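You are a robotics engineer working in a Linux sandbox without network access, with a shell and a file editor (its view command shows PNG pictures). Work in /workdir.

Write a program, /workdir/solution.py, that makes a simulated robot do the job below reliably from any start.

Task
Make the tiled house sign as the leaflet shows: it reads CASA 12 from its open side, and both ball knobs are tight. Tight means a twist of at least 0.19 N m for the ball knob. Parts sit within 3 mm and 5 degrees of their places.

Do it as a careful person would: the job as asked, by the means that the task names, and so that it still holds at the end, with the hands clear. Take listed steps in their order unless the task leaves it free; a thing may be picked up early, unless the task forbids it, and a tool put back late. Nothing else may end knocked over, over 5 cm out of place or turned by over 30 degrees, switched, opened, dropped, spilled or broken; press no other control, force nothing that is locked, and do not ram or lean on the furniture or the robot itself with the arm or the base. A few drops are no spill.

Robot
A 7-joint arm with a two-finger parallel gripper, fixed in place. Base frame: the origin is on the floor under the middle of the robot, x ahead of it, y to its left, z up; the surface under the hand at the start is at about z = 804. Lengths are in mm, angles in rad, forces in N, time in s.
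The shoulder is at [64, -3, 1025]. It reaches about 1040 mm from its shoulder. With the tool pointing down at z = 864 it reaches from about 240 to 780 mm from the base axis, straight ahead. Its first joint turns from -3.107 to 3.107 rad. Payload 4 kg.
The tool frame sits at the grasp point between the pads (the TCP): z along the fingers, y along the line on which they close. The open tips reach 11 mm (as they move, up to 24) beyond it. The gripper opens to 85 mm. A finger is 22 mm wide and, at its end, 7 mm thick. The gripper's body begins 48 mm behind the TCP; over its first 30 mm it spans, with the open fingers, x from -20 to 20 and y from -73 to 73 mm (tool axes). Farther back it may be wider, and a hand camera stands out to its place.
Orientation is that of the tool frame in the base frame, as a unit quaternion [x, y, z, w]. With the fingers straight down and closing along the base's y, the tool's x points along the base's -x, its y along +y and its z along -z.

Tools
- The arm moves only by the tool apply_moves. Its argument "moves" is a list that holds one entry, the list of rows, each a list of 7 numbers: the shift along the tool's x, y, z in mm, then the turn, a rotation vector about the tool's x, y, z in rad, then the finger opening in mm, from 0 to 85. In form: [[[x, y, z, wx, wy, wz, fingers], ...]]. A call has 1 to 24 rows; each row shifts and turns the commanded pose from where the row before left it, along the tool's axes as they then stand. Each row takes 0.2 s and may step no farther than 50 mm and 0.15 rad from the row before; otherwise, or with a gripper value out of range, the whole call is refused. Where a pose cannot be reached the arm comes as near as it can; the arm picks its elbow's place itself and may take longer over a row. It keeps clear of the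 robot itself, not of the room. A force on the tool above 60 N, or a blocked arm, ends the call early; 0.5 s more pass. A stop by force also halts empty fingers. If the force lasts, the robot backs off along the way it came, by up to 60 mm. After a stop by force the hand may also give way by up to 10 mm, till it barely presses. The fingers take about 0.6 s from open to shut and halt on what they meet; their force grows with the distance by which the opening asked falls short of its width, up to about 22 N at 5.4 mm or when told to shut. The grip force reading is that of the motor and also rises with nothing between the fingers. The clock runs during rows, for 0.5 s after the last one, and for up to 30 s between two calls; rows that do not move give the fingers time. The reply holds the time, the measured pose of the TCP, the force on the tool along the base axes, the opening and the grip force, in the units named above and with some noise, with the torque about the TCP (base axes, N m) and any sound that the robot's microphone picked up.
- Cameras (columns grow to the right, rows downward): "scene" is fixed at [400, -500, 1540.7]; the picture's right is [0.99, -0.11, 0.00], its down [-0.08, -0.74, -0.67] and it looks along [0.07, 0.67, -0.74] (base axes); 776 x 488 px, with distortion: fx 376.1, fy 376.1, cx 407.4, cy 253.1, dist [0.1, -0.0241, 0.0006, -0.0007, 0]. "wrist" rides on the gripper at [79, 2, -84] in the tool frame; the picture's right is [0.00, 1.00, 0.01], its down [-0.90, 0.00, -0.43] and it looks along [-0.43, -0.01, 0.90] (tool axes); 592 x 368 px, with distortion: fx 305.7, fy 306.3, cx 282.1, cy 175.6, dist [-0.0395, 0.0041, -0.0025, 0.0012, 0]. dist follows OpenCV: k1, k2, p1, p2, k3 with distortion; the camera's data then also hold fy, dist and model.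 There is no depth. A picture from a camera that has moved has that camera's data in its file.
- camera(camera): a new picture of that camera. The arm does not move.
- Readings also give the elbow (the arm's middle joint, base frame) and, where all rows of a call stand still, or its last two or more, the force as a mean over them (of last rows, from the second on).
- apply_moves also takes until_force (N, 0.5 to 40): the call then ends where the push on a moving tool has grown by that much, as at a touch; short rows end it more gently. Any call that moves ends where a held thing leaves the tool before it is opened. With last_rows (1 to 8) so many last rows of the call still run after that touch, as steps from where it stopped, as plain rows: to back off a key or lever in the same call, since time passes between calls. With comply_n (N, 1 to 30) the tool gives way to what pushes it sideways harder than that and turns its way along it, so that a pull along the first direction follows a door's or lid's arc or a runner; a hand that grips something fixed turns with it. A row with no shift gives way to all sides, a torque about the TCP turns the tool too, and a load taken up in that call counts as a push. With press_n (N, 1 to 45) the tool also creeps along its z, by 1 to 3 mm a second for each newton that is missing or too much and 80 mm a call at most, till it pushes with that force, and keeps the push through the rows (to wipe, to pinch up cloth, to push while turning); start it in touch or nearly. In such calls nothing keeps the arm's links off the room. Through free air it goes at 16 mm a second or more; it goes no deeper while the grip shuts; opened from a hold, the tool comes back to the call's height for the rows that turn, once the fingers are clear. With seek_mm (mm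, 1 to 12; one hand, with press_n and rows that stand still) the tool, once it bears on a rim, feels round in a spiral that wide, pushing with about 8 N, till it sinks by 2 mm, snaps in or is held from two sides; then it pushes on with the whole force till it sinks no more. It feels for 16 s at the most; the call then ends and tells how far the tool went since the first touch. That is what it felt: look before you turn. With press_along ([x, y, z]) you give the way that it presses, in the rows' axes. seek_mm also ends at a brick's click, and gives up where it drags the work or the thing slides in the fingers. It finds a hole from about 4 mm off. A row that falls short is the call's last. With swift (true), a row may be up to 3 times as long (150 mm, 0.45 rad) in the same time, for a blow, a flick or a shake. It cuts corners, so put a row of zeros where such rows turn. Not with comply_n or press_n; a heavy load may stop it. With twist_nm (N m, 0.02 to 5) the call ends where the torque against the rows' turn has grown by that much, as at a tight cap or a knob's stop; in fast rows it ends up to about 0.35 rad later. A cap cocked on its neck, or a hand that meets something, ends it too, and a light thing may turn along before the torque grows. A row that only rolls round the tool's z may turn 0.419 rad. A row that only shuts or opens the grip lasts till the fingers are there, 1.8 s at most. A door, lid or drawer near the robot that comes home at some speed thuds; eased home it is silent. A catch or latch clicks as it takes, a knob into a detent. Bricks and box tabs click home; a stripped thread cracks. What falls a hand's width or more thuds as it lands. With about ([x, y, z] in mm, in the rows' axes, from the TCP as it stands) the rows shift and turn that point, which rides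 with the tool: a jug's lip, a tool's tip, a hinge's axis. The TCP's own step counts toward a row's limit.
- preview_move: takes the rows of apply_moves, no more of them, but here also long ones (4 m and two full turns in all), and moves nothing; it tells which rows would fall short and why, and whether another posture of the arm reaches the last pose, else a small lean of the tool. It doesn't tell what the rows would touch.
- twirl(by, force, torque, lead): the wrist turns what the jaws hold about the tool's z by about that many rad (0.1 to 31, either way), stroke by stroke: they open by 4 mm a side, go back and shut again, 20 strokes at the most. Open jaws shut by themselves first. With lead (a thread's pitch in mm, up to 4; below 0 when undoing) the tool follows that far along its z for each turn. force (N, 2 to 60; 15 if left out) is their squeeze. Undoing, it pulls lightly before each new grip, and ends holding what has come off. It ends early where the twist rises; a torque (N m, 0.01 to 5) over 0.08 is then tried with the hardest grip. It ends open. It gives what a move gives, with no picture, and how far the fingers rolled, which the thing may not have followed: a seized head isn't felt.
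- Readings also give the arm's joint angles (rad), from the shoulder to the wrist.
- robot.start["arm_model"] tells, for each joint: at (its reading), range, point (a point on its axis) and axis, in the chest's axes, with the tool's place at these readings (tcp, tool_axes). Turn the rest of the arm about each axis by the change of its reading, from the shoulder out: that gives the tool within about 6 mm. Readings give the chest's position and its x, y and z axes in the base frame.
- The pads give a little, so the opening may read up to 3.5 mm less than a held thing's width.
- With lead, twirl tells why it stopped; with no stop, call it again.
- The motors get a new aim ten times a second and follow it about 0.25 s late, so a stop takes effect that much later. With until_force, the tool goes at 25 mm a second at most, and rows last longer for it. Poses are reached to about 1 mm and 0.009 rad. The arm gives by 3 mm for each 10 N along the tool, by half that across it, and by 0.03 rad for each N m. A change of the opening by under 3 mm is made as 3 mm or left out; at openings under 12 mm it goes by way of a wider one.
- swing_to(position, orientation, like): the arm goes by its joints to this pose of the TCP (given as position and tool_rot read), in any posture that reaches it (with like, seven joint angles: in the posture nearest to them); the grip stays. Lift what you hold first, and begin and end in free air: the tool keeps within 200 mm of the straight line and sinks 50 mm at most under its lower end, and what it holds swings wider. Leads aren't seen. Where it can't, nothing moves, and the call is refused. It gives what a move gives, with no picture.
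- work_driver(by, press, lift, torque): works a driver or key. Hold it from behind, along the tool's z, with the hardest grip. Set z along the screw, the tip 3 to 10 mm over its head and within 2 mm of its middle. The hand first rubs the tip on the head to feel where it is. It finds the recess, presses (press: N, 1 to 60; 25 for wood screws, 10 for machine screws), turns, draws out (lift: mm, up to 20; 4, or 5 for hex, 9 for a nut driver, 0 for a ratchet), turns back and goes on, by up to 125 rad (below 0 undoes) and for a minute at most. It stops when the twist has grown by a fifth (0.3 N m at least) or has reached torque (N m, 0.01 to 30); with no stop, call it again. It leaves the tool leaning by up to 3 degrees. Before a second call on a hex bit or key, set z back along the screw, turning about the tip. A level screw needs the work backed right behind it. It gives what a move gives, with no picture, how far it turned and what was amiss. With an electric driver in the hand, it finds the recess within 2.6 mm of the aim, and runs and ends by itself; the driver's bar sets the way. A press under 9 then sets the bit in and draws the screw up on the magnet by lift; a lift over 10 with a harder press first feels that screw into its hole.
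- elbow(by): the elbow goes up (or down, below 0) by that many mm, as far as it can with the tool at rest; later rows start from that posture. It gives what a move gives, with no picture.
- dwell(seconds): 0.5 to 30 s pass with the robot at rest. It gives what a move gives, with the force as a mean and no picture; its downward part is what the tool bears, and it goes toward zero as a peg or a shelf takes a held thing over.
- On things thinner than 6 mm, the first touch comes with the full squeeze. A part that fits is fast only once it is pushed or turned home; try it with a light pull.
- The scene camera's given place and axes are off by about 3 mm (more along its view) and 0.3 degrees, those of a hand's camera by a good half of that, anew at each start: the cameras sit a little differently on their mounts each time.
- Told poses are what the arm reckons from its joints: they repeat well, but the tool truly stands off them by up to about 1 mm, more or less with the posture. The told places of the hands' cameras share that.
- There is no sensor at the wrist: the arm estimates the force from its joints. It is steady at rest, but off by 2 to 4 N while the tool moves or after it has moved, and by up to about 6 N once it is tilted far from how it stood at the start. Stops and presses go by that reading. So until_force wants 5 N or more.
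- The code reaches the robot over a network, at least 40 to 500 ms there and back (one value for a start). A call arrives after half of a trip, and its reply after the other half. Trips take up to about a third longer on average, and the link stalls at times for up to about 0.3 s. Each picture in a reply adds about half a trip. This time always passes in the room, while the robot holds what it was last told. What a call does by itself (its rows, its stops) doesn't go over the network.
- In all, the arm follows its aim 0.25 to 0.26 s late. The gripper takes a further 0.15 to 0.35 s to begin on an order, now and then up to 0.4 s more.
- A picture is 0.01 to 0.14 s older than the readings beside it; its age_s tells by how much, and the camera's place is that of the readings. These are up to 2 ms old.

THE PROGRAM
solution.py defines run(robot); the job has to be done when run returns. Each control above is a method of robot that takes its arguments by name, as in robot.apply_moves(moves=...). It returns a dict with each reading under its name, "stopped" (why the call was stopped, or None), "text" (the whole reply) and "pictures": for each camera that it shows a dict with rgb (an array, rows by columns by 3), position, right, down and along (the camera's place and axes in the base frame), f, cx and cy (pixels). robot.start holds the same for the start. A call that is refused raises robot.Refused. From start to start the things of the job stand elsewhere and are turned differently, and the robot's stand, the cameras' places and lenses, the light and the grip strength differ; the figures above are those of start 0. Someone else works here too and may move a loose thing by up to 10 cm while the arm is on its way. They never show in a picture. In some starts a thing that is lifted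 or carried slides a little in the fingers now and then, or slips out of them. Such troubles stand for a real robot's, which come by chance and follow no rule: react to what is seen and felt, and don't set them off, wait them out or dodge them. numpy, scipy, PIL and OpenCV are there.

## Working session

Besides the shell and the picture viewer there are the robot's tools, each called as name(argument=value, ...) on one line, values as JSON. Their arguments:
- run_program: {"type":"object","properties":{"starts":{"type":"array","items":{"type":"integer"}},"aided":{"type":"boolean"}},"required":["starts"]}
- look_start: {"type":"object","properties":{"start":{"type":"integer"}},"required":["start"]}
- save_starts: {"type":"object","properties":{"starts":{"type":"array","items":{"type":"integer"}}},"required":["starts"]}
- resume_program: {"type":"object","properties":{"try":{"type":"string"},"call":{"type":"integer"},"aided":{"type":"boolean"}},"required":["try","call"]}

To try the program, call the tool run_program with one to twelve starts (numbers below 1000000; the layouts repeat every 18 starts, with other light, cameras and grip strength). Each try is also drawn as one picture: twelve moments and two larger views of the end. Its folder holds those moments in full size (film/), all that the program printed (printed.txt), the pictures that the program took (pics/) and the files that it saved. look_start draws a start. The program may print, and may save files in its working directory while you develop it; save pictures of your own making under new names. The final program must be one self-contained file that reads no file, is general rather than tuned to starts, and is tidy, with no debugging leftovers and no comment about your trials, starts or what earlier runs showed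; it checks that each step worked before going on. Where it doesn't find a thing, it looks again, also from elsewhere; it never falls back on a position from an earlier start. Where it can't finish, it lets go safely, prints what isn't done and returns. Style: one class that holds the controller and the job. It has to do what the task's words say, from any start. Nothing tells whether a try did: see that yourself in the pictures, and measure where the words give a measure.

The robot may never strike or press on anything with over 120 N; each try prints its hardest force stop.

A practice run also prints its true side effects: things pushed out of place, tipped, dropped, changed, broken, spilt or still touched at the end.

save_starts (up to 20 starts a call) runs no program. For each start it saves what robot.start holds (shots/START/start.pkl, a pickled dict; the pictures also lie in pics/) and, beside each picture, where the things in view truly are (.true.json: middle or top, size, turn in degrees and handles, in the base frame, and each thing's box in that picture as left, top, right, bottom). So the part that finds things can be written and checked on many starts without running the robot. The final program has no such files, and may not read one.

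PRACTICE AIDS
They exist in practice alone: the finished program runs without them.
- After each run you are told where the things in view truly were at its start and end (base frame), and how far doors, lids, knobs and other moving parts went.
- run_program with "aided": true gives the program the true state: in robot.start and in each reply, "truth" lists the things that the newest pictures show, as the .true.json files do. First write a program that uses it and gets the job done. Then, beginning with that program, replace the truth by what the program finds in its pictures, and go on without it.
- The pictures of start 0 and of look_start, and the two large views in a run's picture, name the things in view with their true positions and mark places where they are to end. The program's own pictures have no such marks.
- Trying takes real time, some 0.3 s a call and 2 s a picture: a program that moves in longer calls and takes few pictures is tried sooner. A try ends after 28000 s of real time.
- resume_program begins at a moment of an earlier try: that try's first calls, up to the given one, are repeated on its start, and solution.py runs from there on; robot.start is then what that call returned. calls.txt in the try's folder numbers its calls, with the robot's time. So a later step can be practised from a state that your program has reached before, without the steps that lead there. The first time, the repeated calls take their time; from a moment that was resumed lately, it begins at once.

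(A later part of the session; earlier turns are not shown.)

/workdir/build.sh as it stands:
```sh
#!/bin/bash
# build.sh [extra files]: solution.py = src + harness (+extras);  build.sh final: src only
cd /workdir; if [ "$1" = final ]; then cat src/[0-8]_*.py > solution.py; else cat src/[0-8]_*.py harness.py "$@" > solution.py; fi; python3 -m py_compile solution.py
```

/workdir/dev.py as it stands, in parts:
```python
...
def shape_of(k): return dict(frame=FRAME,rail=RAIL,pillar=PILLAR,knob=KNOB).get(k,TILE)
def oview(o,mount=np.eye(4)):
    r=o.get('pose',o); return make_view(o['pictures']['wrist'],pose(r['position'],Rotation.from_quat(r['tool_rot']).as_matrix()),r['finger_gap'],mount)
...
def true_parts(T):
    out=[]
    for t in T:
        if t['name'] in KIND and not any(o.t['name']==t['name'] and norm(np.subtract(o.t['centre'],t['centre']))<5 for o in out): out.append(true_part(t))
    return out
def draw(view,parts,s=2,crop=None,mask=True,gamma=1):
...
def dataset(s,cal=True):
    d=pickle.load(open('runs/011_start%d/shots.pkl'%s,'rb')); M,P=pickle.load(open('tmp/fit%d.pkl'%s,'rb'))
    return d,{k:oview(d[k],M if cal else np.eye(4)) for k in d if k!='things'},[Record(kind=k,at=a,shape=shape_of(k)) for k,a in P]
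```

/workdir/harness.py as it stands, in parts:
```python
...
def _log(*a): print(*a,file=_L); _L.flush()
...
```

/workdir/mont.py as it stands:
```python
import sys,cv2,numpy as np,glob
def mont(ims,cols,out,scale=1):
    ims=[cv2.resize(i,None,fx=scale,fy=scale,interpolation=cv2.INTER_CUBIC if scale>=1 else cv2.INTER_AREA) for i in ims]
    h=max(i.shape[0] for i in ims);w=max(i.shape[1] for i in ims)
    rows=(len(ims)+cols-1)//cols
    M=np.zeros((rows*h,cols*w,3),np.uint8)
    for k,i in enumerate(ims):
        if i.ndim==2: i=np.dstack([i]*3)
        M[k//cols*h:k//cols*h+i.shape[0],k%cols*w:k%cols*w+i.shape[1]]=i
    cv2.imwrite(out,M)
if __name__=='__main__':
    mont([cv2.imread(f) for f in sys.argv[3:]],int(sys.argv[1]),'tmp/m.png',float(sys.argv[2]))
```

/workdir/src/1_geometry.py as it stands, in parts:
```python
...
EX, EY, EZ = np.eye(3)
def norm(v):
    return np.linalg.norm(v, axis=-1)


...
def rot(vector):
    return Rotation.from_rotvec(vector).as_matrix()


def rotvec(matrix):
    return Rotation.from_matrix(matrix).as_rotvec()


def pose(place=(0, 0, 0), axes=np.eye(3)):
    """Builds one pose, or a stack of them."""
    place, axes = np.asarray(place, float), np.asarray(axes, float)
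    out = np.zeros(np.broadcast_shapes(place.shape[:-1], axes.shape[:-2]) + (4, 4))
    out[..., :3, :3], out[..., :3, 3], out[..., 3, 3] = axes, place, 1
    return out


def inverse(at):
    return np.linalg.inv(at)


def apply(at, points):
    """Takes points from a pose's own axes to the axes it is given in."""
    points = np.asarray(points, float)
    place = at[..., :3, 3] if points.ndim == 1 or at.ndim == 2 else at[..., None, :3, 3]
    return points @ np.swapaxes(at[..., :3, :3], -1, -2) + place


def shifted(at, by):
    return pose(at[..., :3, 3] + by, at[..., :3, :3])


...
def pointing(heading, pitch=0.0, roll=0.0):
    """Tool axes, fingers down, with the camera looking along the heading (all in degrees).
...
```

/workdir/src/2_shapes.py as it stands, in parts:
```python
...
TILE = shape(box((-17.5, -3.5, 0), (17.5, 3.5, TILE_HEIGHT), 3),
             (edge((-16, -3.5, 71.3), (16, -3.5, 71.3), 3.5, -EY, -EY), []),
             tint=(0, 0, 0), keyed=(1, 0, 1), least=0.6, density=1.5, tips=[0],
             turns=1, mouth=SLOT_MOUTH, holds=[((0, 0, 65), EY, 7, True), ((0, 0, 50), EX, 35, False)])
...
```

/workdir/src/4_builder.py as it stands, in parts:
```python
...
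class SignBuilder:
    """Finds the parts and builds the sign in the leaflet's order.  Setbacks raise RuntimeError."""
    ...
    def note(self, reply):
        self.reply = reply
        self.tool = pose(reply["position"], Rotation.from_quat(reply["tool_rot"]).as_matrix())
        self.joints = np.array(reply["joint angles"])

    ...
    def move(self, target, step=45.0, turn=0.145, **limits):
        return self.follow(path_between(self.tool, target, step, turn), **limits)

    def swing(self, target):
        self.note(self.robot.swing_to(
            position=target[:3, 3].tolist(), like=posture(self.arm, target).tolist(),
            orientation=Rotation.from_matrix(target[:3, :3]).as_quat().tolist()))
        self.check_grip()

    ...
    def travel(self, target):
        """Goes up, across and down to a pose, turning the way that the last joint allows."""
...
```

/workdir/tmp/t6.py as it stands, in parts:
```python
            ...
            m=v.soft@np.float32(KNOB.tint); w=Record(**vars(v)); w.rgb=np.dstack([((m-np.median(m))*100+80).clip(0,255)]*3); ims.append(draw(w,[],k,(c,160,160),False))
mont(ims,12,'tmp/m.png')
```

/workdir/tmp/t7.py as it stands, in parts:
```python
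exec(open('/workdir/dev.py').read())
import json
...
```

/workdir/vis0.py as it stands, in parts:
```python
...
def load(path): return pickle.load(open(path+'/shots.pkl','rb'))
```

run_program(starts=[0], aided=true)

```text
start 0: the program ran to its end; ended at 556 s after 350 calls; force stops 0; side effects: sign tile3 is still touched; picture: runs/012_start0/film.png
truly, at the start (base frame, mm): sign frame middle [596.0, 167.0, 854.0], turned -83.0 degrees; letter s tile middle [443.0, 562.0, 850.0], turned 113.0 degrees; lemon tile middle [593.0, -281.0, 850.0], turned -80.0 degrees; number one tile middle [569.0, -159.0, 850.0], turned -80.0 degrees; letter a tile middle [614.0, -233.0, 850.0], turned -85.0 degrees; flower tile middle [519.0, 510.0, 850.0], turned -81.0 degrees; pillar middle [333.0, 508.0, 850.0], turned -15.0 degrees; letter a tile middle [413.0, 511.0, 850.0], turned 104.0 degrees; number two tile middle [483.0, 566.0, 850.0], turned -99.0 degrees; lemon tile middle [495.0, 439.0, 850.0], turned 96.0 degrees; letter c tile middle [499.0, -178.0, 850.0], turned 107.0 degrees; pillar middle [443.0, -210.0, 850.0], turned -154.0 degrees; top rail middle [416.0, 124.0, 839.0], turned 96.0 degrees; ball knob middle [402.0, 425.0, 825.0], turned 51.0 degrees; ball knob middle [432.0, -171.0, 825.0], turned -72.0 degrees; left tile rack middle [428.0, 501.0, 819.0], turned -84.0 degrees
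truly, at the end (base frame, mm): sign frame middle [594.0, 177.0, 854.0], turned -83.0 degrees; letter s tile middle [590.0, 210.0, 927.0], turned -82.0 degrees; lemon tile middle [593.0, -281.0, 850.0], turned -80.0 degrees; number one tile middle [569.0, -159.0, 850.0], turned -80.0 degrees; letter a tile middle [614.0, -233.0, 850.0], turned -85.0 degrees; flower tile middle [519.0, 510.0, 850.0], turned -81.0 degrees; pillar middle [333.0, 508.0, 850.0], turned -15.0 degrees; letter a tile middle [584.0, 255.0, 848.0], turned -83.0 degrees; number two tile middle [483.0, 566.0, 850.0], turned -99.0 degrees; lemon tile middle [574.0, 332.0, 848.0], turned -83.0 degrees; letter c tile middle [579.0, 293.0, 848.0], turned -83.0 degrees; pillar middle [443.0, -210.0, 850.0], turned -154.0 degrees; top rail middle [416.0, 124.0, 839.0], turned 96.0 degrees; ball knob middle [402.0, 425.0, 825.0], turned 51.0 degrees; ball knob middle [432.0, -171.0, 825.0], turned -72.0 degrees; sign leaflet middle [759.0, 146.0, 937.0], turned -84.0 degrees
truly, parts that move: calculator clear key slides from 0 (shut) to 2 (open) mm: -0 at the start, -0 to -0 on the way, -0 at the end
S: it did not go in
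S: it did not go in
S: it did not go in
S: it did not go in
S: it did not go in
S: it did not go in
S: it did not go in
S: it did not go in
S: it did not go in
S: it did not go in
not done S
```

```bash
cd /workdir && R=runs/012_start0; grep -v "^  #" $R/log.txt | cut -c1-260 | head -62; sed -n '/install C/,/install A/p' $R/log.txt | cut -c1-200 | grep "^  #"; tail -1 $R/log.txt
cat > tmp/v.py <<'E'
exec(open('/workdir/dev.py').read())
S=pickle.load(open(glob.glob('runs/'+sys.argv[1])[0]+'/shots.pkl','rb')); sc=int(sys.argv[3]); ims=[]
for k in eval('np.r_['+sys.argv[2]+']'):
    o=S[k]; v=oview(o,o['mount']); P=[Record(kind=a,at=b,shape=shape_of(a)) for a,b,h in o['parts']]
    im=draw(v,[] if 'raw' in sys.argv else P,sc,gamma=.7,mask=False)
    if 'mid' in sys.argv: im=im[:,200*sc:370*sc].copy()
    cv2.putText(im,str(k),(5,15),0,.5,(0,255,0),1); ims.append(im)
mont(ims,int(sys.argv[4]),'tmp/m.png')
E
```

```text
> survey call 0
> seek    (300, 450) call 17
< seek 3.6s [('frame', np.float64(1.04), [597.0, 166.0, 803.0])]
> seek    (280, 640)   call 51
< seek 4.2s [('pillar', np.float64(0.85), [442.0, -210.0, 813.0]), ('pillar', np.float64(0.83), [332.0, 508.0, 814.0])]
> seek    (280, 640)   call 51
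< seek 5.7s [('knob', np.float64(1.2), [387.0, 436.0, 825.0]), ('knob', np.float64(1.18), [450.0, -166.0, 825.0])]
> seek    (230, 200)   call 51
< seek 9.6s [('rail', np.float64(1.04), [416.0, 123.0, 818.0])]
> seek    (280, 640)   call 51
< seek 11.8s [('lemon', np.float64(1.28), [593.0, -282.0, 812.0]), ('A', np.float64(1.25), [614.0, -233.0, 812.0]), ('1', np.float64(1.24), [569.0, -160.0, 812.0]), ('flower', np.float64(1.2), [519.0, 509.0, 813.0]), ('A', np.float64(1.2), [413.0, 510.0, 812.0
< survey 38.4s 
> install lemon (-156.0, 0, 6.0) call 51
> find lemon call 51
> still_there lemon  call 54
    fit tile 0.75 [ 0.49  0.08 -0.14] [-0.   0.1  7.6]
< still_there 0.0s True
< find 0.1s  [495.34 438.24 812.35] tilt 0.0 in frame [-282.06  -66.18    7.66]
> pick lemon   call 54
> plan_grasp lemon   call 54
< plan_grasp 0.0s (np.float64(1.4), 16, 'tilt', 5)
> insert lemon call 59
    fit tile 0.84 [-0.25  0.06  0.3 ] [-1.3  6.   1. ]
    fit frame 0.87 [ 0.4  -0.11 -0.02] [ 0.1 -0.  -1. ]
> release call 70
> find lemon call 72
> still_there lemon  call 77
    fit tile 0.73 [ 0.4   0.57 -0.09] [-0.  -0.  -4.2]
< still_there 0.0s True
< find 0.1s  [577.04 321.56 810.57] tilt 0.0 in frame [-156.12    0.35    5.88]
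> install C (-117.0, 0, 6.0) call 77
> find C call 77
> still_there C  call 80
    fit tile 0.74 [-3.43  0.11  0.11] [0.  0.  3.4]
< still_there 0.0s True
< find 0.1s  [ 495.13 -178.75  806.07] tilt 0.1 in frame [ 330.09 -143.25    1.39]
> pick C   call 80
> plan_grasp C   call 80
< plan_grasp 0.0s (np.float64(1.2), 16, 'tilt', 0)
> insert C call 85
    fit tile 0.77 [-0.15  0.1  -0.64] [-3.8 -4.3  1.5]
    fit frame 0.88 [0.12 0.16 0.01] [ 0.1 -0.   0.4]
> release call 96
> find C call 98
> still_there C  call 103
    fit tile 0.81 [ 0.16  0.23 -0.05] [-0.  -0.   0.6]
< still_there 0.0s True
< find 0.1s  [581.9  282.84 810.65] tilt 0.0 in frame [-117.09    0.35    5.96]
> install A (-78.0, 0, 6.0) call 103
> find A call 103
> still_there A  call 106
    fit tile 0.74 [-0.22 -0.01 -0.21] [ 0.1  0.2 -7.7]
< still_there 0.0s True
< find 0.1s  [413.08 510.1  811.86] tilt 0.0 in frame [-363.61 -138.85    7.17]
> pick A   call 106
> plan_grasp A   call 106
< plan_grasp 0.0s (np.float64(1.3), 16, 'tilt', 5)
> insert A call 111
    fit tile 0.87 [-0.12  0.09 -0.01] [-3.   8.2  1.6]
    fit frame 0.76 [ 0.08 -0.06 -0.01] [ 0.1  0.  -0.9]
> release call 122
> find A call 124
  #78 157.2 apply 13  [527.7, -152.4, 992.0] F [-2.0, 1.7, -0.5] Mz -0.13 gap 84.9 q3,7 -0.115 0.009
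  #80 PIC 18
  #81 160.9 apply 9  [495.0, -178.4, 942.1] F [-2.4, 1.5, -2.1] Mz -0.12 gap 23.2 q3,7 0.143 -0.852
  #82 161.9 apply 1  [494.9, -178.4, 917.2] F [0.1, -0.4, -0.8] Mz -0.04 gap 23.2 q3,7 0.141 -0.843
  #83 163.9 apply 7 {'until_force': 6.0} [495.6, -178.9, 885.8] F [-0.6, 1.2, 2.9] Mz 0.04 gap 23.2 q3,7 0.138 -0.836
  #84 165.3 apply 2  [495.2, -179.0, 885.6] F [-0.2, 1.7, 0.9] Mz -0.09 gap 7.1 q3,7 0.134 -0.827 mean force: [-0.36, 1.6, 1.22]
  #85 166.5 apply 3  [494.9, -178.9, 909.6] F [-2.0, 2.4, -0.4] Mz -0.19 gap 6.8 q3,7 0.14 -0.831
  #86 167.7 apply 3  [495.2, -178.7, 998.0] F [-0.4, 1.3, -2.8] Mz -0.26 gap 6.8 q3,7 0.155 -0.846
  #87 172.5 apply 21  [582.9, 282.7, 997.1] F [-1.1, 0.6, -2.4] Mz 0.0 gap 6.8 q3,7 -0.565 0.979
  #88 173.5 apply 2  [581.0, 283.2, 952.8] F [-1.3, 1.3, 0.3] Mz 0.01 gap 6.8 q3,7 -0.562 0.96
  #90 PIC 19
  #91 176.1 apply 4  [581.8, 283.0, 940.1] F [1.5, 2.6, -1.1] Mz -0.11 gap 6.8 q3,7 -0.56 0.962
  #92 177.5 apply 4  [581.5, 282.6, 940.7] F [0.3, 2.1, -2.1] Mz -0.03 gap 6.8 q3,7 -0.557 0.958
  #93 178.9 apply 4  [581.3, 282.8, 939.3] F [0.4, 1.6, -3.3] Mz -0.16 gap 6.8 q3,7 -0.555 0.96
  #94 180.3 apply 4  [581.7, 283.5, 940.7] F [-0.7, -0.6, -2.1] Mz -0.2 gap 6.8 q3,7 -0.557 0.962
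  #95 182.1 apply 6 {'until_force': 6.0} [581.8, 284.0, 931.0] F [1.1, 3.7, 0.2] Mz -0.12 gap 6.8 q3,7 -0.553 0.958
  #96 184.5 apply 9 {'until_force': 8.0} [582.2, 283.1, 889.2] F [-0.8, 0.3, -0.3] Mz 0.14 gap 6.8 q3,7 -0.559 0.93
  #97 185.9 apply 2  [581.9, 283.4, 889.1] F [-1.2, 0.7, 1.6] Mz -0.06 gap 18.9 q3,7 -0.559 0.93 mean force: [-0.77, 0.67, 0.32]
  #98 187.3 apply 4  [581.8, 283.3, 919.7] F [-1.9, 2.7, -1.8] Mz -0.03 gap 19.2 q3,7 -0.565 0.946
  #99 188.7 apply 1  [582.0, 283.7, 950.9] F [-0.2, 2.4, -1.0] Mz -0.15 gap 85.2 q3,7 -0.567 0.96
  #100 190.9 swing   [581.7, 283.8, 950.4] F [-1.7, 3.3, -1.5] Mz -0.05 gap 85.2 q3,7 -0.031 1.19
  #101 193.5 apply 10  [551.4, 254.5, 991.3] F [0.1, 0.9, -2.0] Mz -0.16 gap 85.2 q3,7 -0.258 2.18
  #103 PIC 20
cpu 66.407090674
```

```bash
cd /workdir && R=runs/012_start0; sed -n '/install S/,$p' $R/log.txt | cut -c1-170 | grep -E "fit|PIC|until|find" | head -24; python3 tmp/v.py 012_start0 18,19,20,23,25,26 1 3
```

```text
  #132 PIC 24
  #135 PIC 25
  #139 PIC 26
  #142 PIC 27
  #145 PIC 28
  #149 PIC 29
  #153 PIC 30
  #156 PIC 31
  #159 PIC 32
  #162 PIC 33
  #165 PIC 34
  #168 PIC 35
  #171 PIC 36
  #175 PIC 37
  #178 PIC 38
  #182 PIC 39
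  #186 PIC 40
  #190 PIC 41
  #193 PIC 42
  #196 PIC 43
  #199 PIC 44
  #202 PIC 45
  #205 PIC 46
  #209 PIC 47
```

View /workdir/tmp/m.png

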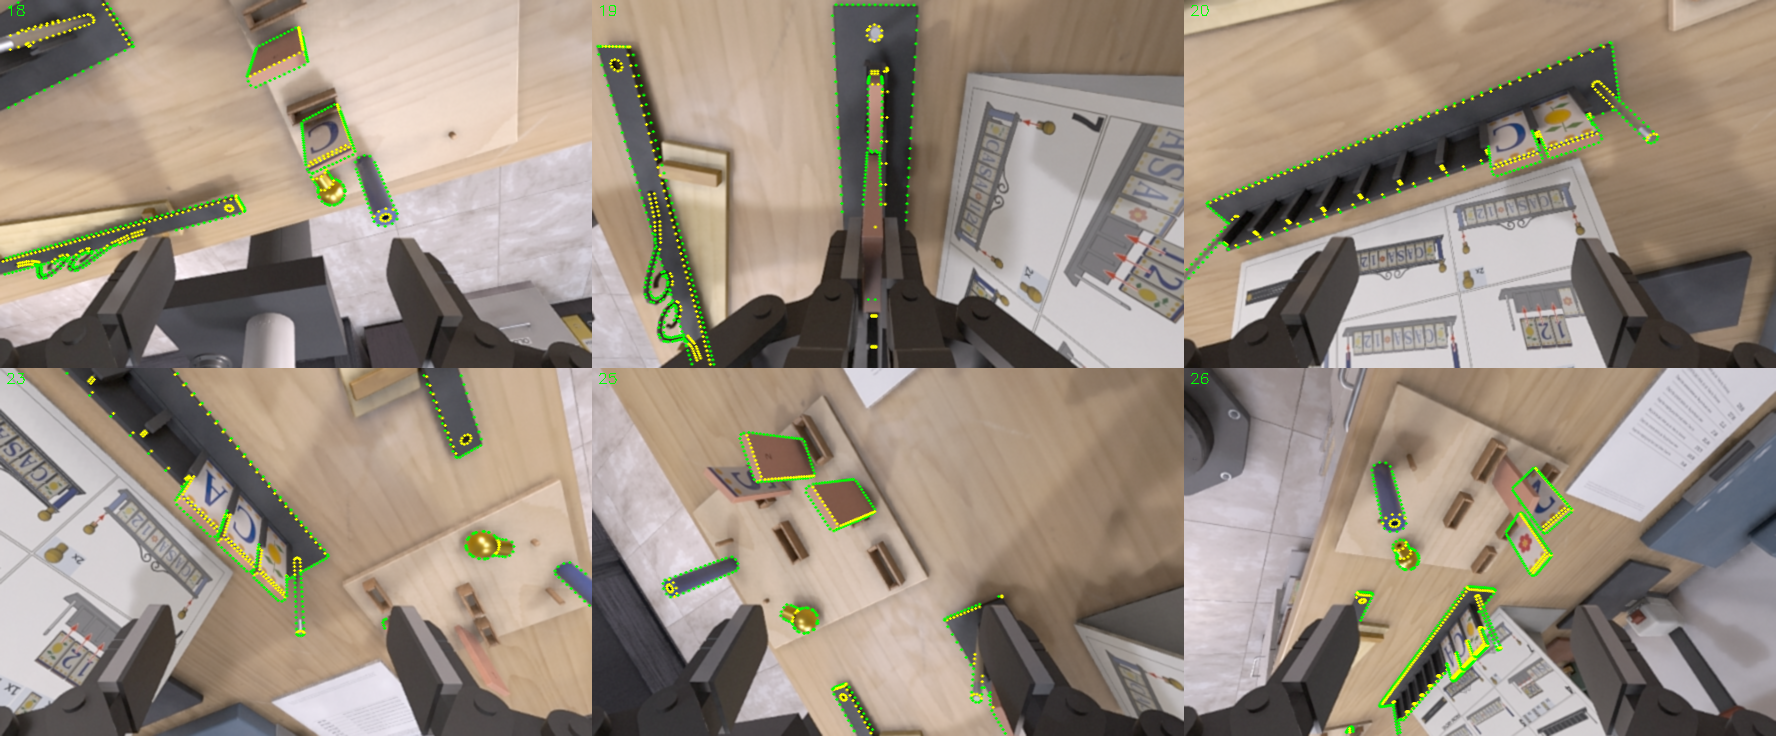

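```bash
cd /workdir && R=runs/012_start0; sed -n '/find S/,$p' $R/log.txt | cut -c1-170 | grep -E "fit|PIC|until|find" | head -16; grep -A32 "^def run" runs/009_start0/solution.py | cut -c1-220; python3 tmp/v.py 012_start0 53,54,55,56 1 4
```

```text
> find S call 229
  #232 PIC 54
    fit tile 0.53 [ 1.03 -0.29  0.13] [ -0.1   0.1 -84.8]
< find 0.1s  [441.15 560.68 805.42] tilt 0.0 in frame [-410.3  -104.7     0.73]
  #235 417.9 apply 7 {'until_force': 6.0} [440.7, 560.6, 884.9] F [-1.7, 2.9, -1.3] Mz -0.25 gap 23.2 q3,7 -0.442 0.901
  #243 PIC 55
    fit tile 0.78 [ 0.04  0.02 -0.38] [ 0.8 13.6  0.3]
    fit frame 0.81 [ 0.39  0.01 -0.01] [ 0.1  0.1 -0.6]
  #248 437.7 apply 6 {'until_force': 6.0} [590.6, 204.1, 930.4] F [-0.7, 4.9, -1.0] Mz -0.22 gap 6.8 q3,7 0.173 -1.717
  #249 440.2 apply 9 {'until_force': 8.0} [591.3, 204.2, 899.3] F [-2.3, 4.0, -0.6] Mz -0.26 gap 6.8 q3,7 0.169 -1.709 stopped in row 9: the force on the tool changed by 
  #255 PIC 56
    fit tile 0.83 [0.96 0.04 0.85] [-0.2 31.5  0.7]
    fit frame 0.85 [ 0.27 -0.07 -0.01] [ 0.1  0.  -0.7]
  #260 453.2 apply 6 {'until_force': 6.0} [593.2, 200.0, 941.6] F [-1.3, -1.0, -0.8] Mz -0.19 gap 7.1 q3,7 0.182 -1.7 stopped in row 5: the force on the tool changed by a
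  #266 PIC 57
    fit tile 0.24 [-0.4  -0.03 -0.22] [ 1.3  6.6 -0.6]
def run(robot):
    a=Arm(robot); f=open('log.txt','w')
    p=np.array([560,160,1000.]);R=down(135)
    a.travel(p,R)
    def do(tag,rows,**kw):
        p0,R0,t0=a.p,a.R,a.o['time_s']
        a.take(robot.apply_moves(moves=[[list(map(float,r))+[85] for r in rows]],**kw))
        print(tag,'dtool',np.round(R.T@(a.p-p0),1),'dbase',np.round(a.p-p0,1),'drot',np.round(1000*rotvec(R0.T@a.R)),'t %.1f'%(a.o['time_s']-t0),file=f)
    do('zero',[[0]*6])
    for k in range(5): do('x.4',[[.4,0,0,0,0,0]])
    for d in(1.5,2,2.5,3,3.5,-3.3,-4.1): do('x%s'%d,[[d,0,0,0,0,0]])
    for k in range(4): do('wig x.3',[[4,0,0,0,0,0],[-3.7,0,0,0,0,0]])
    for k in range(4): do('rz.003',[[0,0,0,0,0,.003]])
    for d in(.015,.025,.033,-.027): do('rz%s'%d,[[0,0,0,0,0,d]])
    for k in range(4): do('wig rz.003',[[0,0,0,0,0,.033],[0,0,0,0,0,-.03]])
    for k in range(4): do('wig all .3 .003',[[4,4,-4,.033,.033,.033],[-3.7,-3.7,4.3,-.03,-.03,-.03]])
    do('down',[[0,0,10,0,0,0]]*2)
    do('down',[[0,0,10,0,0,0]]*2,until_force=6)
    do('down',[[0,0,1,0,0,0]]*10,until_force=6)
    t=a.o['time_s'];p0=a.p; a.take(robot.elbow(by=-60)); print(a.q,a.o['time_s']-t,a.p-p0,file=f)
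    t=a.o['time_s'];p0=a.p; a.take(robot.elbow(by=200)); print(a.q,a.o['time_s']-t,a.p-p0,file=f); print(list(a.o),a.o['text'][-400:],file=f)
    f.close()
```

View /workdir/tmp/m.png

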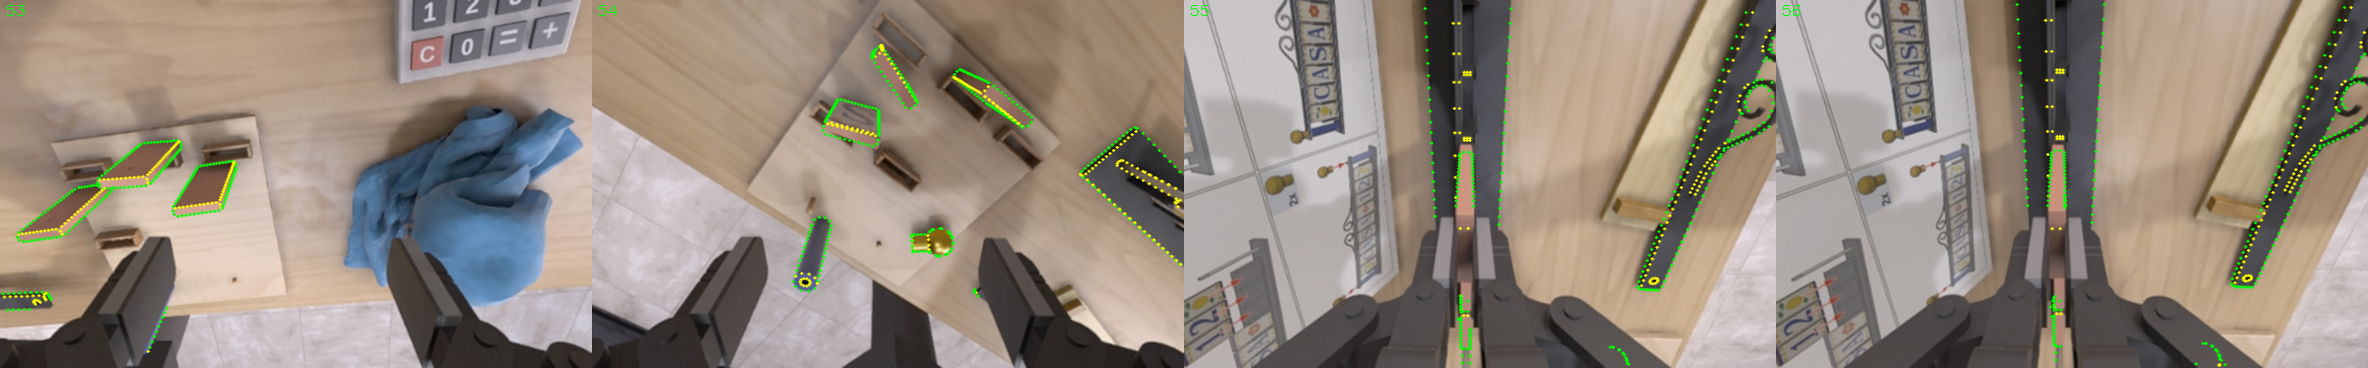

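```bash
cd /workdir && R=runs/012_start0; grep -E "^  #(24[4-9]|25[0-3]) " $R/log.txt | cut -c1-330; cat > tmp/t8.py <<'E'
exec(open('/workdir/dev.py').read())
S=pickle.load(open('runs/012_start0/shots.pkl','rb')); ims=[]
for k in (16,19,22,55,56,57):
    o=S[k]; v=oview(o,o['mount']); P=[Record(kind=a,at=b,shape=shape_of(a)) for a,b,h in o['parts'] if h]
    t=min(true_parts(o['truth']),key=lambda p:norm(p.at[:3,3]-P[0].at[:3,3])); print(k,apply(P[0].at,TILE.middle),t.t['centre'],t.t['tilt'],[x['centre'] for x in o['truth'] if x['name']=='sign frame'])
    ims+=[draw(v,Q,3,gamma=.7,mask=False)[100*3:340*3,255*3:310*3] for Q in ([],P)]
mont(ims,12,'tmp/m.png')
E
python3 tmp/t8.py
```

```text
  #244 431.7 apply 4  [591.7, 204.6, 940.3] F [0.8, 0.7, -0.6] Mz -0.13 gap 6.8 q3,7 0.171 -1.723
  #245 433.1 apply 4  [591.5, 206.6, 943.9] F [-3.8, 2.2, 5.3] Mz -0.09 gap 6.8 q3,7 0.169 -1.717
  #246 434.5 apply 4  [591.3, 204.4, 937.2] F [0.7, 3.2, -1.0] Mz -0.22 gap 6.8 q3,7 0.171 -1.717
  #247 435.9 apply 4  [591.1, 204.3, 940.8] F [-1.6, 4.7, -0.2] Mz -0.1 gap 6.8 q3,7 0.173 -1.717
  #248 437.7 apply 6 {'until_force': 6.0} [590.6, 204.1, 930.4] F [-0.7, 4.9, -1.0] Mz -0.22 gap 6.8 q3,7 0.173 -1.717
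  #249 440.2 apply 9 {'until_force': 8.0} [591.3, 204.2, 899.3] F [-2.3, 4.0, -0.6] Mz -0.26 gap 6.8 q3,7 0.169 -1.709 stopped in row 9: the force on the tool changed by as much as was asked; the commanded pose now lies on the row's line, as far along as the tool got
  #250 442.0 apply 6  [591.7, 202.5, 951.5] F [0.3, 0.4, -0.7] Mz -0.17 gap 6.8 q3,7 0.183 -1.721
  #251 443.1 apply 2  [591.2, 202.8, 998.6] F [-2.0, 1.8, -2.9] Mz -0.25 gap 6.8 q3,7 0.19 -1.728
  #252 443.8 apply 1  [591.2, 205.1, 997.2] F [-0.2, 1.3, -2.4] Mz -0.18 gap 6.8 q3,7 0.188 -1.73
  #253 444.8 apply 2  [591.8, 204.9, 952.0] F [-1.8, 0.4, -0.9] Mz -0.14 gap 6.8 q3,7 0.183 -1.716
16 [576.01 321.11 910.74] [576.0, 321.0, 911.0] 0 [[596.0, 167.0, 854.0]]
19 [580.94 282.82 910.67] [581.0, 284.0, 917.0] 0 [[596.0, 167.0, 854.0]]
22 [585.73 244.54 911.36] [586.0, 244.0, 912.0] 0 [[596.0, 167.0, 854.0]]
55 [591.54 205.25 910.82] [592.0, 205.0, 901.0] 1 [[596.0, 167.0, 854.0]]
56 [592.06 205.06 910.2 ] [592.0, 206.0, 898.0] 1 [[596.0, 167.0, 854.0]]
57 [594.91 201.15 926.54] [592.0, 209.0, 919.0] 14 [[596.0, 167.0, 854.0]]
```

View /workdir/tmp/m.png

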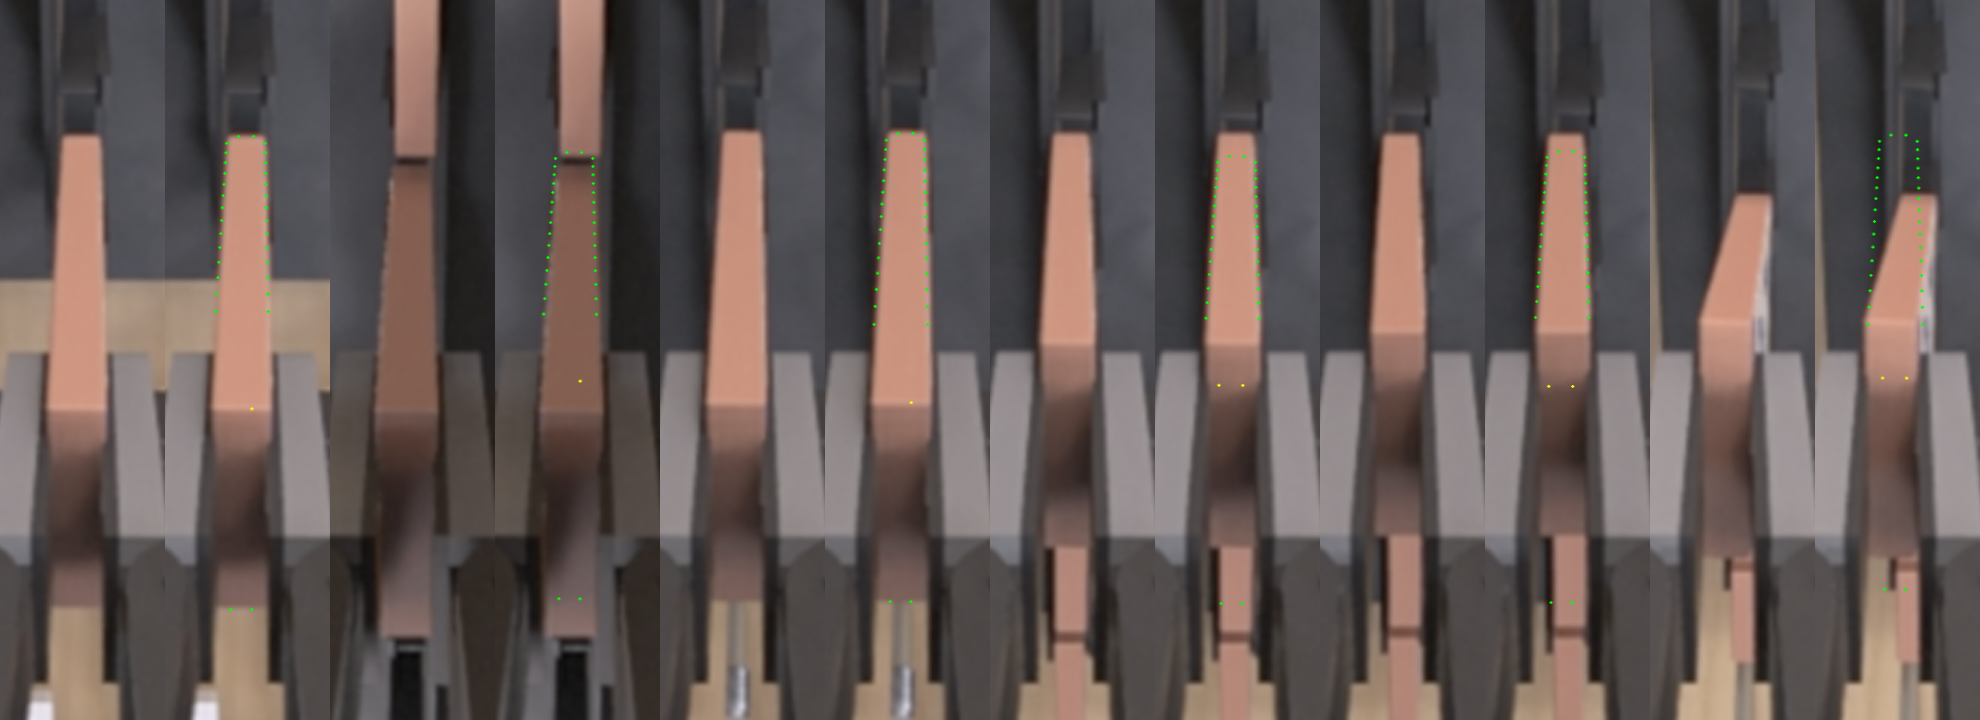

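```bash
cd /workdir && R=runs/012_start0; grep -E "^  #(23[5-9]|24[0-3]) " $R/log.txt | cut -c1-130
cat > tmp/x1.py <<'E'
def _main(robot):
    b=_B[0]=SignBuilder(robot); r=robot.r
    for T in (pose([585,240,1000],pointing(-83)),pose([610,0,1000],pointing(97))):
        b.travel(T); R=b.tool[:3,:3]
        def do(tag,rowsf,n=7,**kw):
            E=[]
            for k in range(n):
                rows=rowsf(k); b.note(r.apply_moves(moves=[[list(map(float,x))+[85] for x in rows]],**kw)); a=np.r_[b.tool[:3,3]-T[:3,3],1000*rotvec(b.tool[:3,:3]@T[:3,:3].T)]
                b.note(r.dwell(seconds=.5)); E.append(np.r_[a,b.tool[:3,3]-T[:3,3],1000*rotvec(b.tool[:3,:3]@T[:3,:3].T)])
            E=np.array(E); _log('T',tag,'mean',E[:,6:].mean(0),'std',E[:,6:].std(0),'late',abs(E[:,6:]-E[:,:6]).max(0))
        def loop(d,w,zero=0,tail=0):
            def f(k):
                s=1+.07*k; O=pose(R.T@np.array(d)*s,rot(R.T@np.array(w)*s)); I=inverse(O)
                return [np.r_[O[:3,3],rotvec(O[:3,:3])]]+[np.zeros(6)]*zero+[np.r_[I[:3,3],rotvec(I[:3,:3])]]+[np.zeros(6)]*tail
            return f
        do('3.5 .024 z t',loop([3.5,3.5,4],[.024]*3,1,1))
        do('4 .033',loop([4,4,4],[.033]*3))
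        do('4 .033 z',loop([4,4,4],[.033]*3,1))
        do('8 .05',loop([8,8,8],[.05]*3))
        do('4 0',loop([4,4,4],[0]*3))
        do('up20',loop([0,0,20],[0]*3))
        do('up20 uf',loop([0,0,20],[0]*3),4,until_force=8)
E
./build.sh tmp/x1.py
```

```text
  #235 417.9 apply 7 {'until_force': 6.0} [440.7, 560.6, 884.9] F [-1.7, 2.9, -1.3] Mz -0.25 gap 23.2 q3,7 -0.442 0.901
  #236 419.4 apply 2  [440.7, 560.7, 884.9] F [-1.7, 2.7, -1.2] Mz -0.24 gap 7.1 q3,7 -0.442 0.901 mean force: [-1.64, 2.87, -1.33
  #237 420.6 apply 3  [440.9, 560.3, 909.3] F [-0.5, 1.6, 0.2] Mz -0.2 gap 6.8 q3,7 -0.442 0.915
  #238 421.9 apply 3  [440.4, 559.7, 998.2] F [-0.8, 2.7, -1.5] Mz 0.03 gap 6.8 q3,7 -0.426 0.974
  #239 427.2 apply 24  [585.0, 218.5, 997.1] F [-1.1, 1.4, -1.2] Mz -0.24 gap 6.8 q3,7 0.145 -1.639
  #240 428.0 apply 1  [590.2, 204.7, 997.2] F [-1.6, 0.7, -1.3] Mz -0.11 gap 6.8 q3,7 0.18 -1.738
  #241 429.0 apply 2  [591.5, 205.4, 952.5] F [-1.0, 2.6, 0.3] Mz -0.08 gap 6.8 q3,7 0.176 -1.73
  #243 PIC 55
```

run_program(starts=[0], aided=true)

```text
start 0: the program ran to its end; ended at 222 s after 186 calls; force stops 0; side effects: none; picture: runs/013_start0/film.png
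truly, at the start (base frame, mm): sign frame middle [596.0, 167.0, 854.0], turned -83.0 degrees; letter s tile middle [443.0, 562.0, 850.0], turned 113.0 degrees; lemon tile middle [593.0, -281.0, 850.0], turned -80.0 degrees; number one tile middle [569.0, -159.0, 850.0], turned -80.0 degrees; letter a tile middle [614.0, -233.0, 850.0], turned -85.0 degrees; flower tile middle [519.0, 510.0, 850.0], turned -81.0 degrees; pillar middle [333.0, 508.0, 850.0], turned -15.0 degrees; letter a tile middle [413.0, 511.0, 850.0], turned 104.0 degrees; number two tile middle [483.0, 566.0, 850.0], turned -99.0 degrees; lemon tile middle [495.0, 439.0, 850.0], turned 96.0 degrees; letter c tile middle [499.0, -178.0, 850.0], turned 107.0 degrees; pillar middle [443.0, -210.0, 850.0], turned -154.0 degrees; top rail middle [416.0, 124.0, 839.0], turned 96.0 degrees; ball knob middle [402.0, 425.0, 825.0], turned 51.0 degrees; ball knob middle [432.0, -171.0, 825.0], turned -72.0 degrees; left tile rack middle [428.0, 501.0, 819.0], turned -84.0 degrees
truly, at the end (base frame, mm): sign frame middle [596.0, 167.0, 854.0], turned -83.0 degrees; letter s tile middle [443.0, 562.0, 850.0], turned 113.0 degrees; lemon tile middle [593.0, -281.0, 850.0], turned -80.0 degrees; number one tile middle [569.0, -159.0, 850.0], turned -80.0 degrees; letter a tile middle [614.0, -233.0, 850.0], turned -85.0 degrees; flower tile middle [519.0, 510.0, 850.0], turned -81.0 degrees; pillar middle [333.0, 508.0, 850.0], turned -15.0 degrees; letter a tile middle [413.0, 511.0, 850.0], turned 104.0 degrees; number two tile middle [483.0, 566.0, 850.0], turned -99.0 degrees; lemon tile middle [495.0, 439.0, 850.0], turned 96.0 degrees; letter c tile middle [499.0, -178.0, 850.0], turned 107.0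 degrees; pillar middle [443.0, -210.0, 850.0], turned -154.0 degrees; top rail middle [416.0, 124.0, 839.0], turned 96.0 degrees; ball knob middle [402.0, 425.0, 825.0], turned 51.0 degrees; ball knob middle [432.0, -171.0, 825.0], turned -72.0 degrees; sign leaflet middle [759.0, 146.0, 937.0], turned -84.0 degrees
```

```bash
cd /workdir && grep "^T" runs/013_start0/log.txt
```

```text
T 3.5 .024 z t mean [ 0.07 -0.16  0.07  0.71  1.66 -1.27] std [0.18 0.29 0.1  2.11 1.61 0.66] late [0.2  0.2  0.4  1.5  2.82 0.  ]
T 4 .033 mean [ 0.1  -0.11  0.1  -0.05  0.81  0.35] std [0.32 0.27 0.3  1.65 1.87 1.97] late [0.4  0.6  1.3  1.5  2.82 2.82]
T 4 .033 z mean [-0.13 -0.19  0.24  0.97  0.67  1.15] std [0.24 0.16 0.27 2.16 1.91 1.75] late [0.2  0.4  0.6  1.5  1.33 1.5 ]
T 8 .05 mean [ 0.07 -0.06 -0.01 -1.4  -0.29  0.11] std [0.22 0.31 0.31 2.   0.51 1.04] late [0.3  0.5  0.3  2.82 0.17 2.82]
T 4 0 mean [-0.3   0.06  0.14 -2.82 -0.17  2.31] std [0.22 0.29 0.16 0.   0.   0.  ] late [0.4  0.2  0.7  1.5  1.32 0.  ]
T up20 mean [-0.34 -0.04  0.11 -2.82 -0.17  2.31] std [0.3  0.22 0.2  0.   0.   0.  ] late [0.1 0.2 1.7 0.  0.  0. ]
T up20 uf mean [-0.33  0.13  0.15 -2.82 -0.17  2.31] std [0.16 0.24 0.27 0.   0.   0.  ] late [0.5  0.1  0.7  1.5  1.32 0.  ]
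T 3.5 .024 z t mean [-0.04 -0.14 -0.6   3.28 -0.61 -2.53] std [0.35 0.14 0.11 1.28 0.98 1.98] late [0.2  0.5  0.4  2.82 1.33 0.  ]
T 4 .033 mean [-0.24 -0.19 -0.29  3.77  1.24 -3.5 ] std [0.38 0.17 0.19 2.48 1.64 1.79] late [0.1  0.5  0.4  2.82 1.5  7.14]
T 4 .033 z mean [-0.16 -0.16 -0.39  4.06 -0.16 -2.69] std [0.4  0.24 0.16 1.43 0.95 1.68] late [0.2  0.5  0.2  3.   2.65 1.5 ]
T 8 .05 mean [ 0.09 -0.16 -0.4   3.23  0.2  -3.09] std [0.12 0.24 0.17 2.1  1.07 2.08] late [0.1  0.7  0.4  2.82 1.33 1.5 ]
T 4 0 mean [-0.39 -0.09 -0.47  4.32 -1.15 -6.16] std [0.23 0.2  0.29 0.   0.   0.  ] late [0.2  0.3  1.2  1.5  1.33 0.  ]
T up20 mean [-0.24 -0.2  -0.29  4.32 -1.15 -6.16] std [0.2  0.31 0.3  0.   0.   0.  ] late [0.5 0.5 0.9 0.  0.  0. ]
T up20 uf mean [-0.15 -0.15 -0.17  4.32 -1.15 -6.16] std [0.18 0.29 0.19 0.   0.   0.  ] late [0.1  0.3  0.9  1.5  1.33 0.  ]
```

```bash
cd /workdir && cat > tmp/x1.py <<'E'
def _main(robot):
    b=_B[0]=SignBuilder(robot); r=robot.r; rng=np.random.default_rng(1)
    T=pose([585,240,1000],pointing(-83)); b.travel(T); b.swing(T); E=[]
    err=lambda:np.r_[b.tool[:3,3]-T[:3,3],1000*rotvec(b.tool[:3,:3]@T[:3,:3].T)]
    for k in range(12):
        b.move(T@pose(rng.normal(size=3)*[1,1,1]-[0,0,15],rot(rng.normal(size=3)*.01)))
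        b.note(r.swing_to(position=T[:3,3].tolist(),like=b.joints.tolist(),orientation=Rotation.from_matrix(T[:3,:3]).as_quat().tolist())); e0=err()
        b.note(r.dwell(seconds=.5)); e1=err()
        b.move(shifted(b.tool,-10*EZ),1.5,until_force=6); b.note(r.dwell(seconds=.5)); E.append(np.r_[e0,e1,err()])
    E=np.array(E).reshape(-1,3,6)
    for j in range(3): _log('T swing',E[:,j].mean(0),E[:,j].std(0))
    _log('T diff',(E[:,2]-E[:,1]).std(0),(E[:,2]-E[:,0]).std(0))
    w=r.camera(camera='wrist')['pictures']['wrist']; _log('T',w['position'],w['right'])
E
./build.sh tmp/x1.py
```

```text
(no output)
```

run_program(starts=[3], aided=true)

```text
start 3: the program ran to its end; ended at 78 s after 64 calls; force stops 0; side effects: none; picture: runs/014_start3/film.png
truly, at the start (base frame, mm): sign frame middle [533.0, 135.0, 849.0], turned -83.0 degrees; letter s tile middle [532.0, -290.0, 845.0], turned -84.0 degrees; lemon tile middle [393.0, 448.0, 845.0], turned 79.0 degrees; number one tile middle [503.0, -148.0, 845.0], turned 84.0 degrees; letter a tile middle [466.0, 447.0, 845.0], turned -85.0 degrees; flower tile middle [422.0, 526.0, 845.0], turned -84.0 degrees; pillar middle [331.0, 481.0, 845.0], turned 38.0 degrees; letter a tile middle [416.0, -169.0, 845.0], turned -86.0 degrees; number two tile middle [500.0, 533.0, 845.0], turned -92.0 degrees; lemon tile middle [460.0, 399.0, 845.0], turned 72.0 degrees; letter c tile middle [511.0, -248.0, 845.0], turned -95.0 degrees; pillar middle [362.0, -187.0, 845.0], turned 108.0 degrees; top rail middle [374.0, 110.0, 838.0], turned -93.0 degrees; ball knob middle [295.0, 369.0, 814.0], turned -108.0 degrees; ball knob middle [449.0, -301.0, 820.0], turned 96.0 degrees; rail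 rest middle [379.0, 125.0, 808.0], turned -86.0 degrees
truly, at the end (base frame, mm): sign frame middle [533.0, 135.0, 849.0], turned -83.0 degrees; letter s tile middle [532.0, -290.0, 845.0], turned -84.0 degrees; lemon tile middle [393.0, 448.0, 845.0], turned 79.0 degrees; number one tile middle [503.0, -148.0, 845.0], turned 84.0 degrees; letter a tile middle [466.0, 447.0, 845.0], turned -85.0 degrees; flower tile middle [422.0, 526.0, 845.0], turned -84.0 degrees; pillar middle [331.0, 481.0, 845.0], turned 38.0 degrees; letter a tile middle [416.0, -169.0, 845.0], turned -86.0 degrees; number two tile middle [500.0, 533.0, 845.0], turned -92.0 degrees; lemon tile middle [460.0, 399.0, 845.0], turned 72.0 degrees; letter c tile middle [511.0, -248.0, 845.0], turned -95.0 degrees; pillar middle [362.0, -187.0, 845.0], turned 108.0 degrees; top rail middle [374.0, 110.0, 838.0], turned -93.0 degrees; ball knob middle [295.0, 369.0, 814.0], turned -108.0 degrees; ball knob middle [449.0, -301.0, 820.0], turned 96.0 degrees; sign leaflet middle [683.0, 154.0, 932.0], turned -83.0 degrees
```

```bash
cd /workdir && grep "^T" runs/014_start3/log.txt; tail -12 runs/014_start3/log.txt | head -4 | cut -c1-150
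```

```text
T swing [-0.03  0.13 -0.17  0.97  1.59  0.72] [0.32 0.25 0.23 1.35 2.39 1.58]
T swing [-0.06  0.03  0.08  1.23  1.14  0.36] [0.27 0.24 0.22 1.81 2.5  1.55]
T swing [ 0.08  0.05 -9.75  1.33  1.5   0.25] [0.22 0.13 0.17 1.49 2.26 1.46]
T diff [0.26 0.25 0.31 0.69 1.31 0.37] [0.26 0.23 0.26 0.59 1.08 0.88]
T [ 572.3  321.1 1075. ] [ 0.99  0.17 -0.01]
  #22 60.9 apply 1  [583.6, 240.8, 1013.8] F [0.8, 0.5, 0.2] Mz -0.02 gap 85.2 q3,7 -0.11 1.215
  #23 65.0 apply 7 {'until_force': 6} [584.9, 239.8, 989.8] F [0.4, 0.9, 0.1] Mz 0.1 gap 85.2 q3,7 -0.154 1.204
  #24 66.8 apply 1  [585.1, 239.9, 1016.1] F [0.5, -0.6, -0.9] Mz 0.04 gap 85.2 q3,7 -0.157 1.208
  #25 70.7 apply 7 {'until_force': 6} [585.4, 240.1, 990.1] F [-0.3, 0.0, 0.5] Mz 0.15 gap 85.2 q3,7 -0.159 1.204
```

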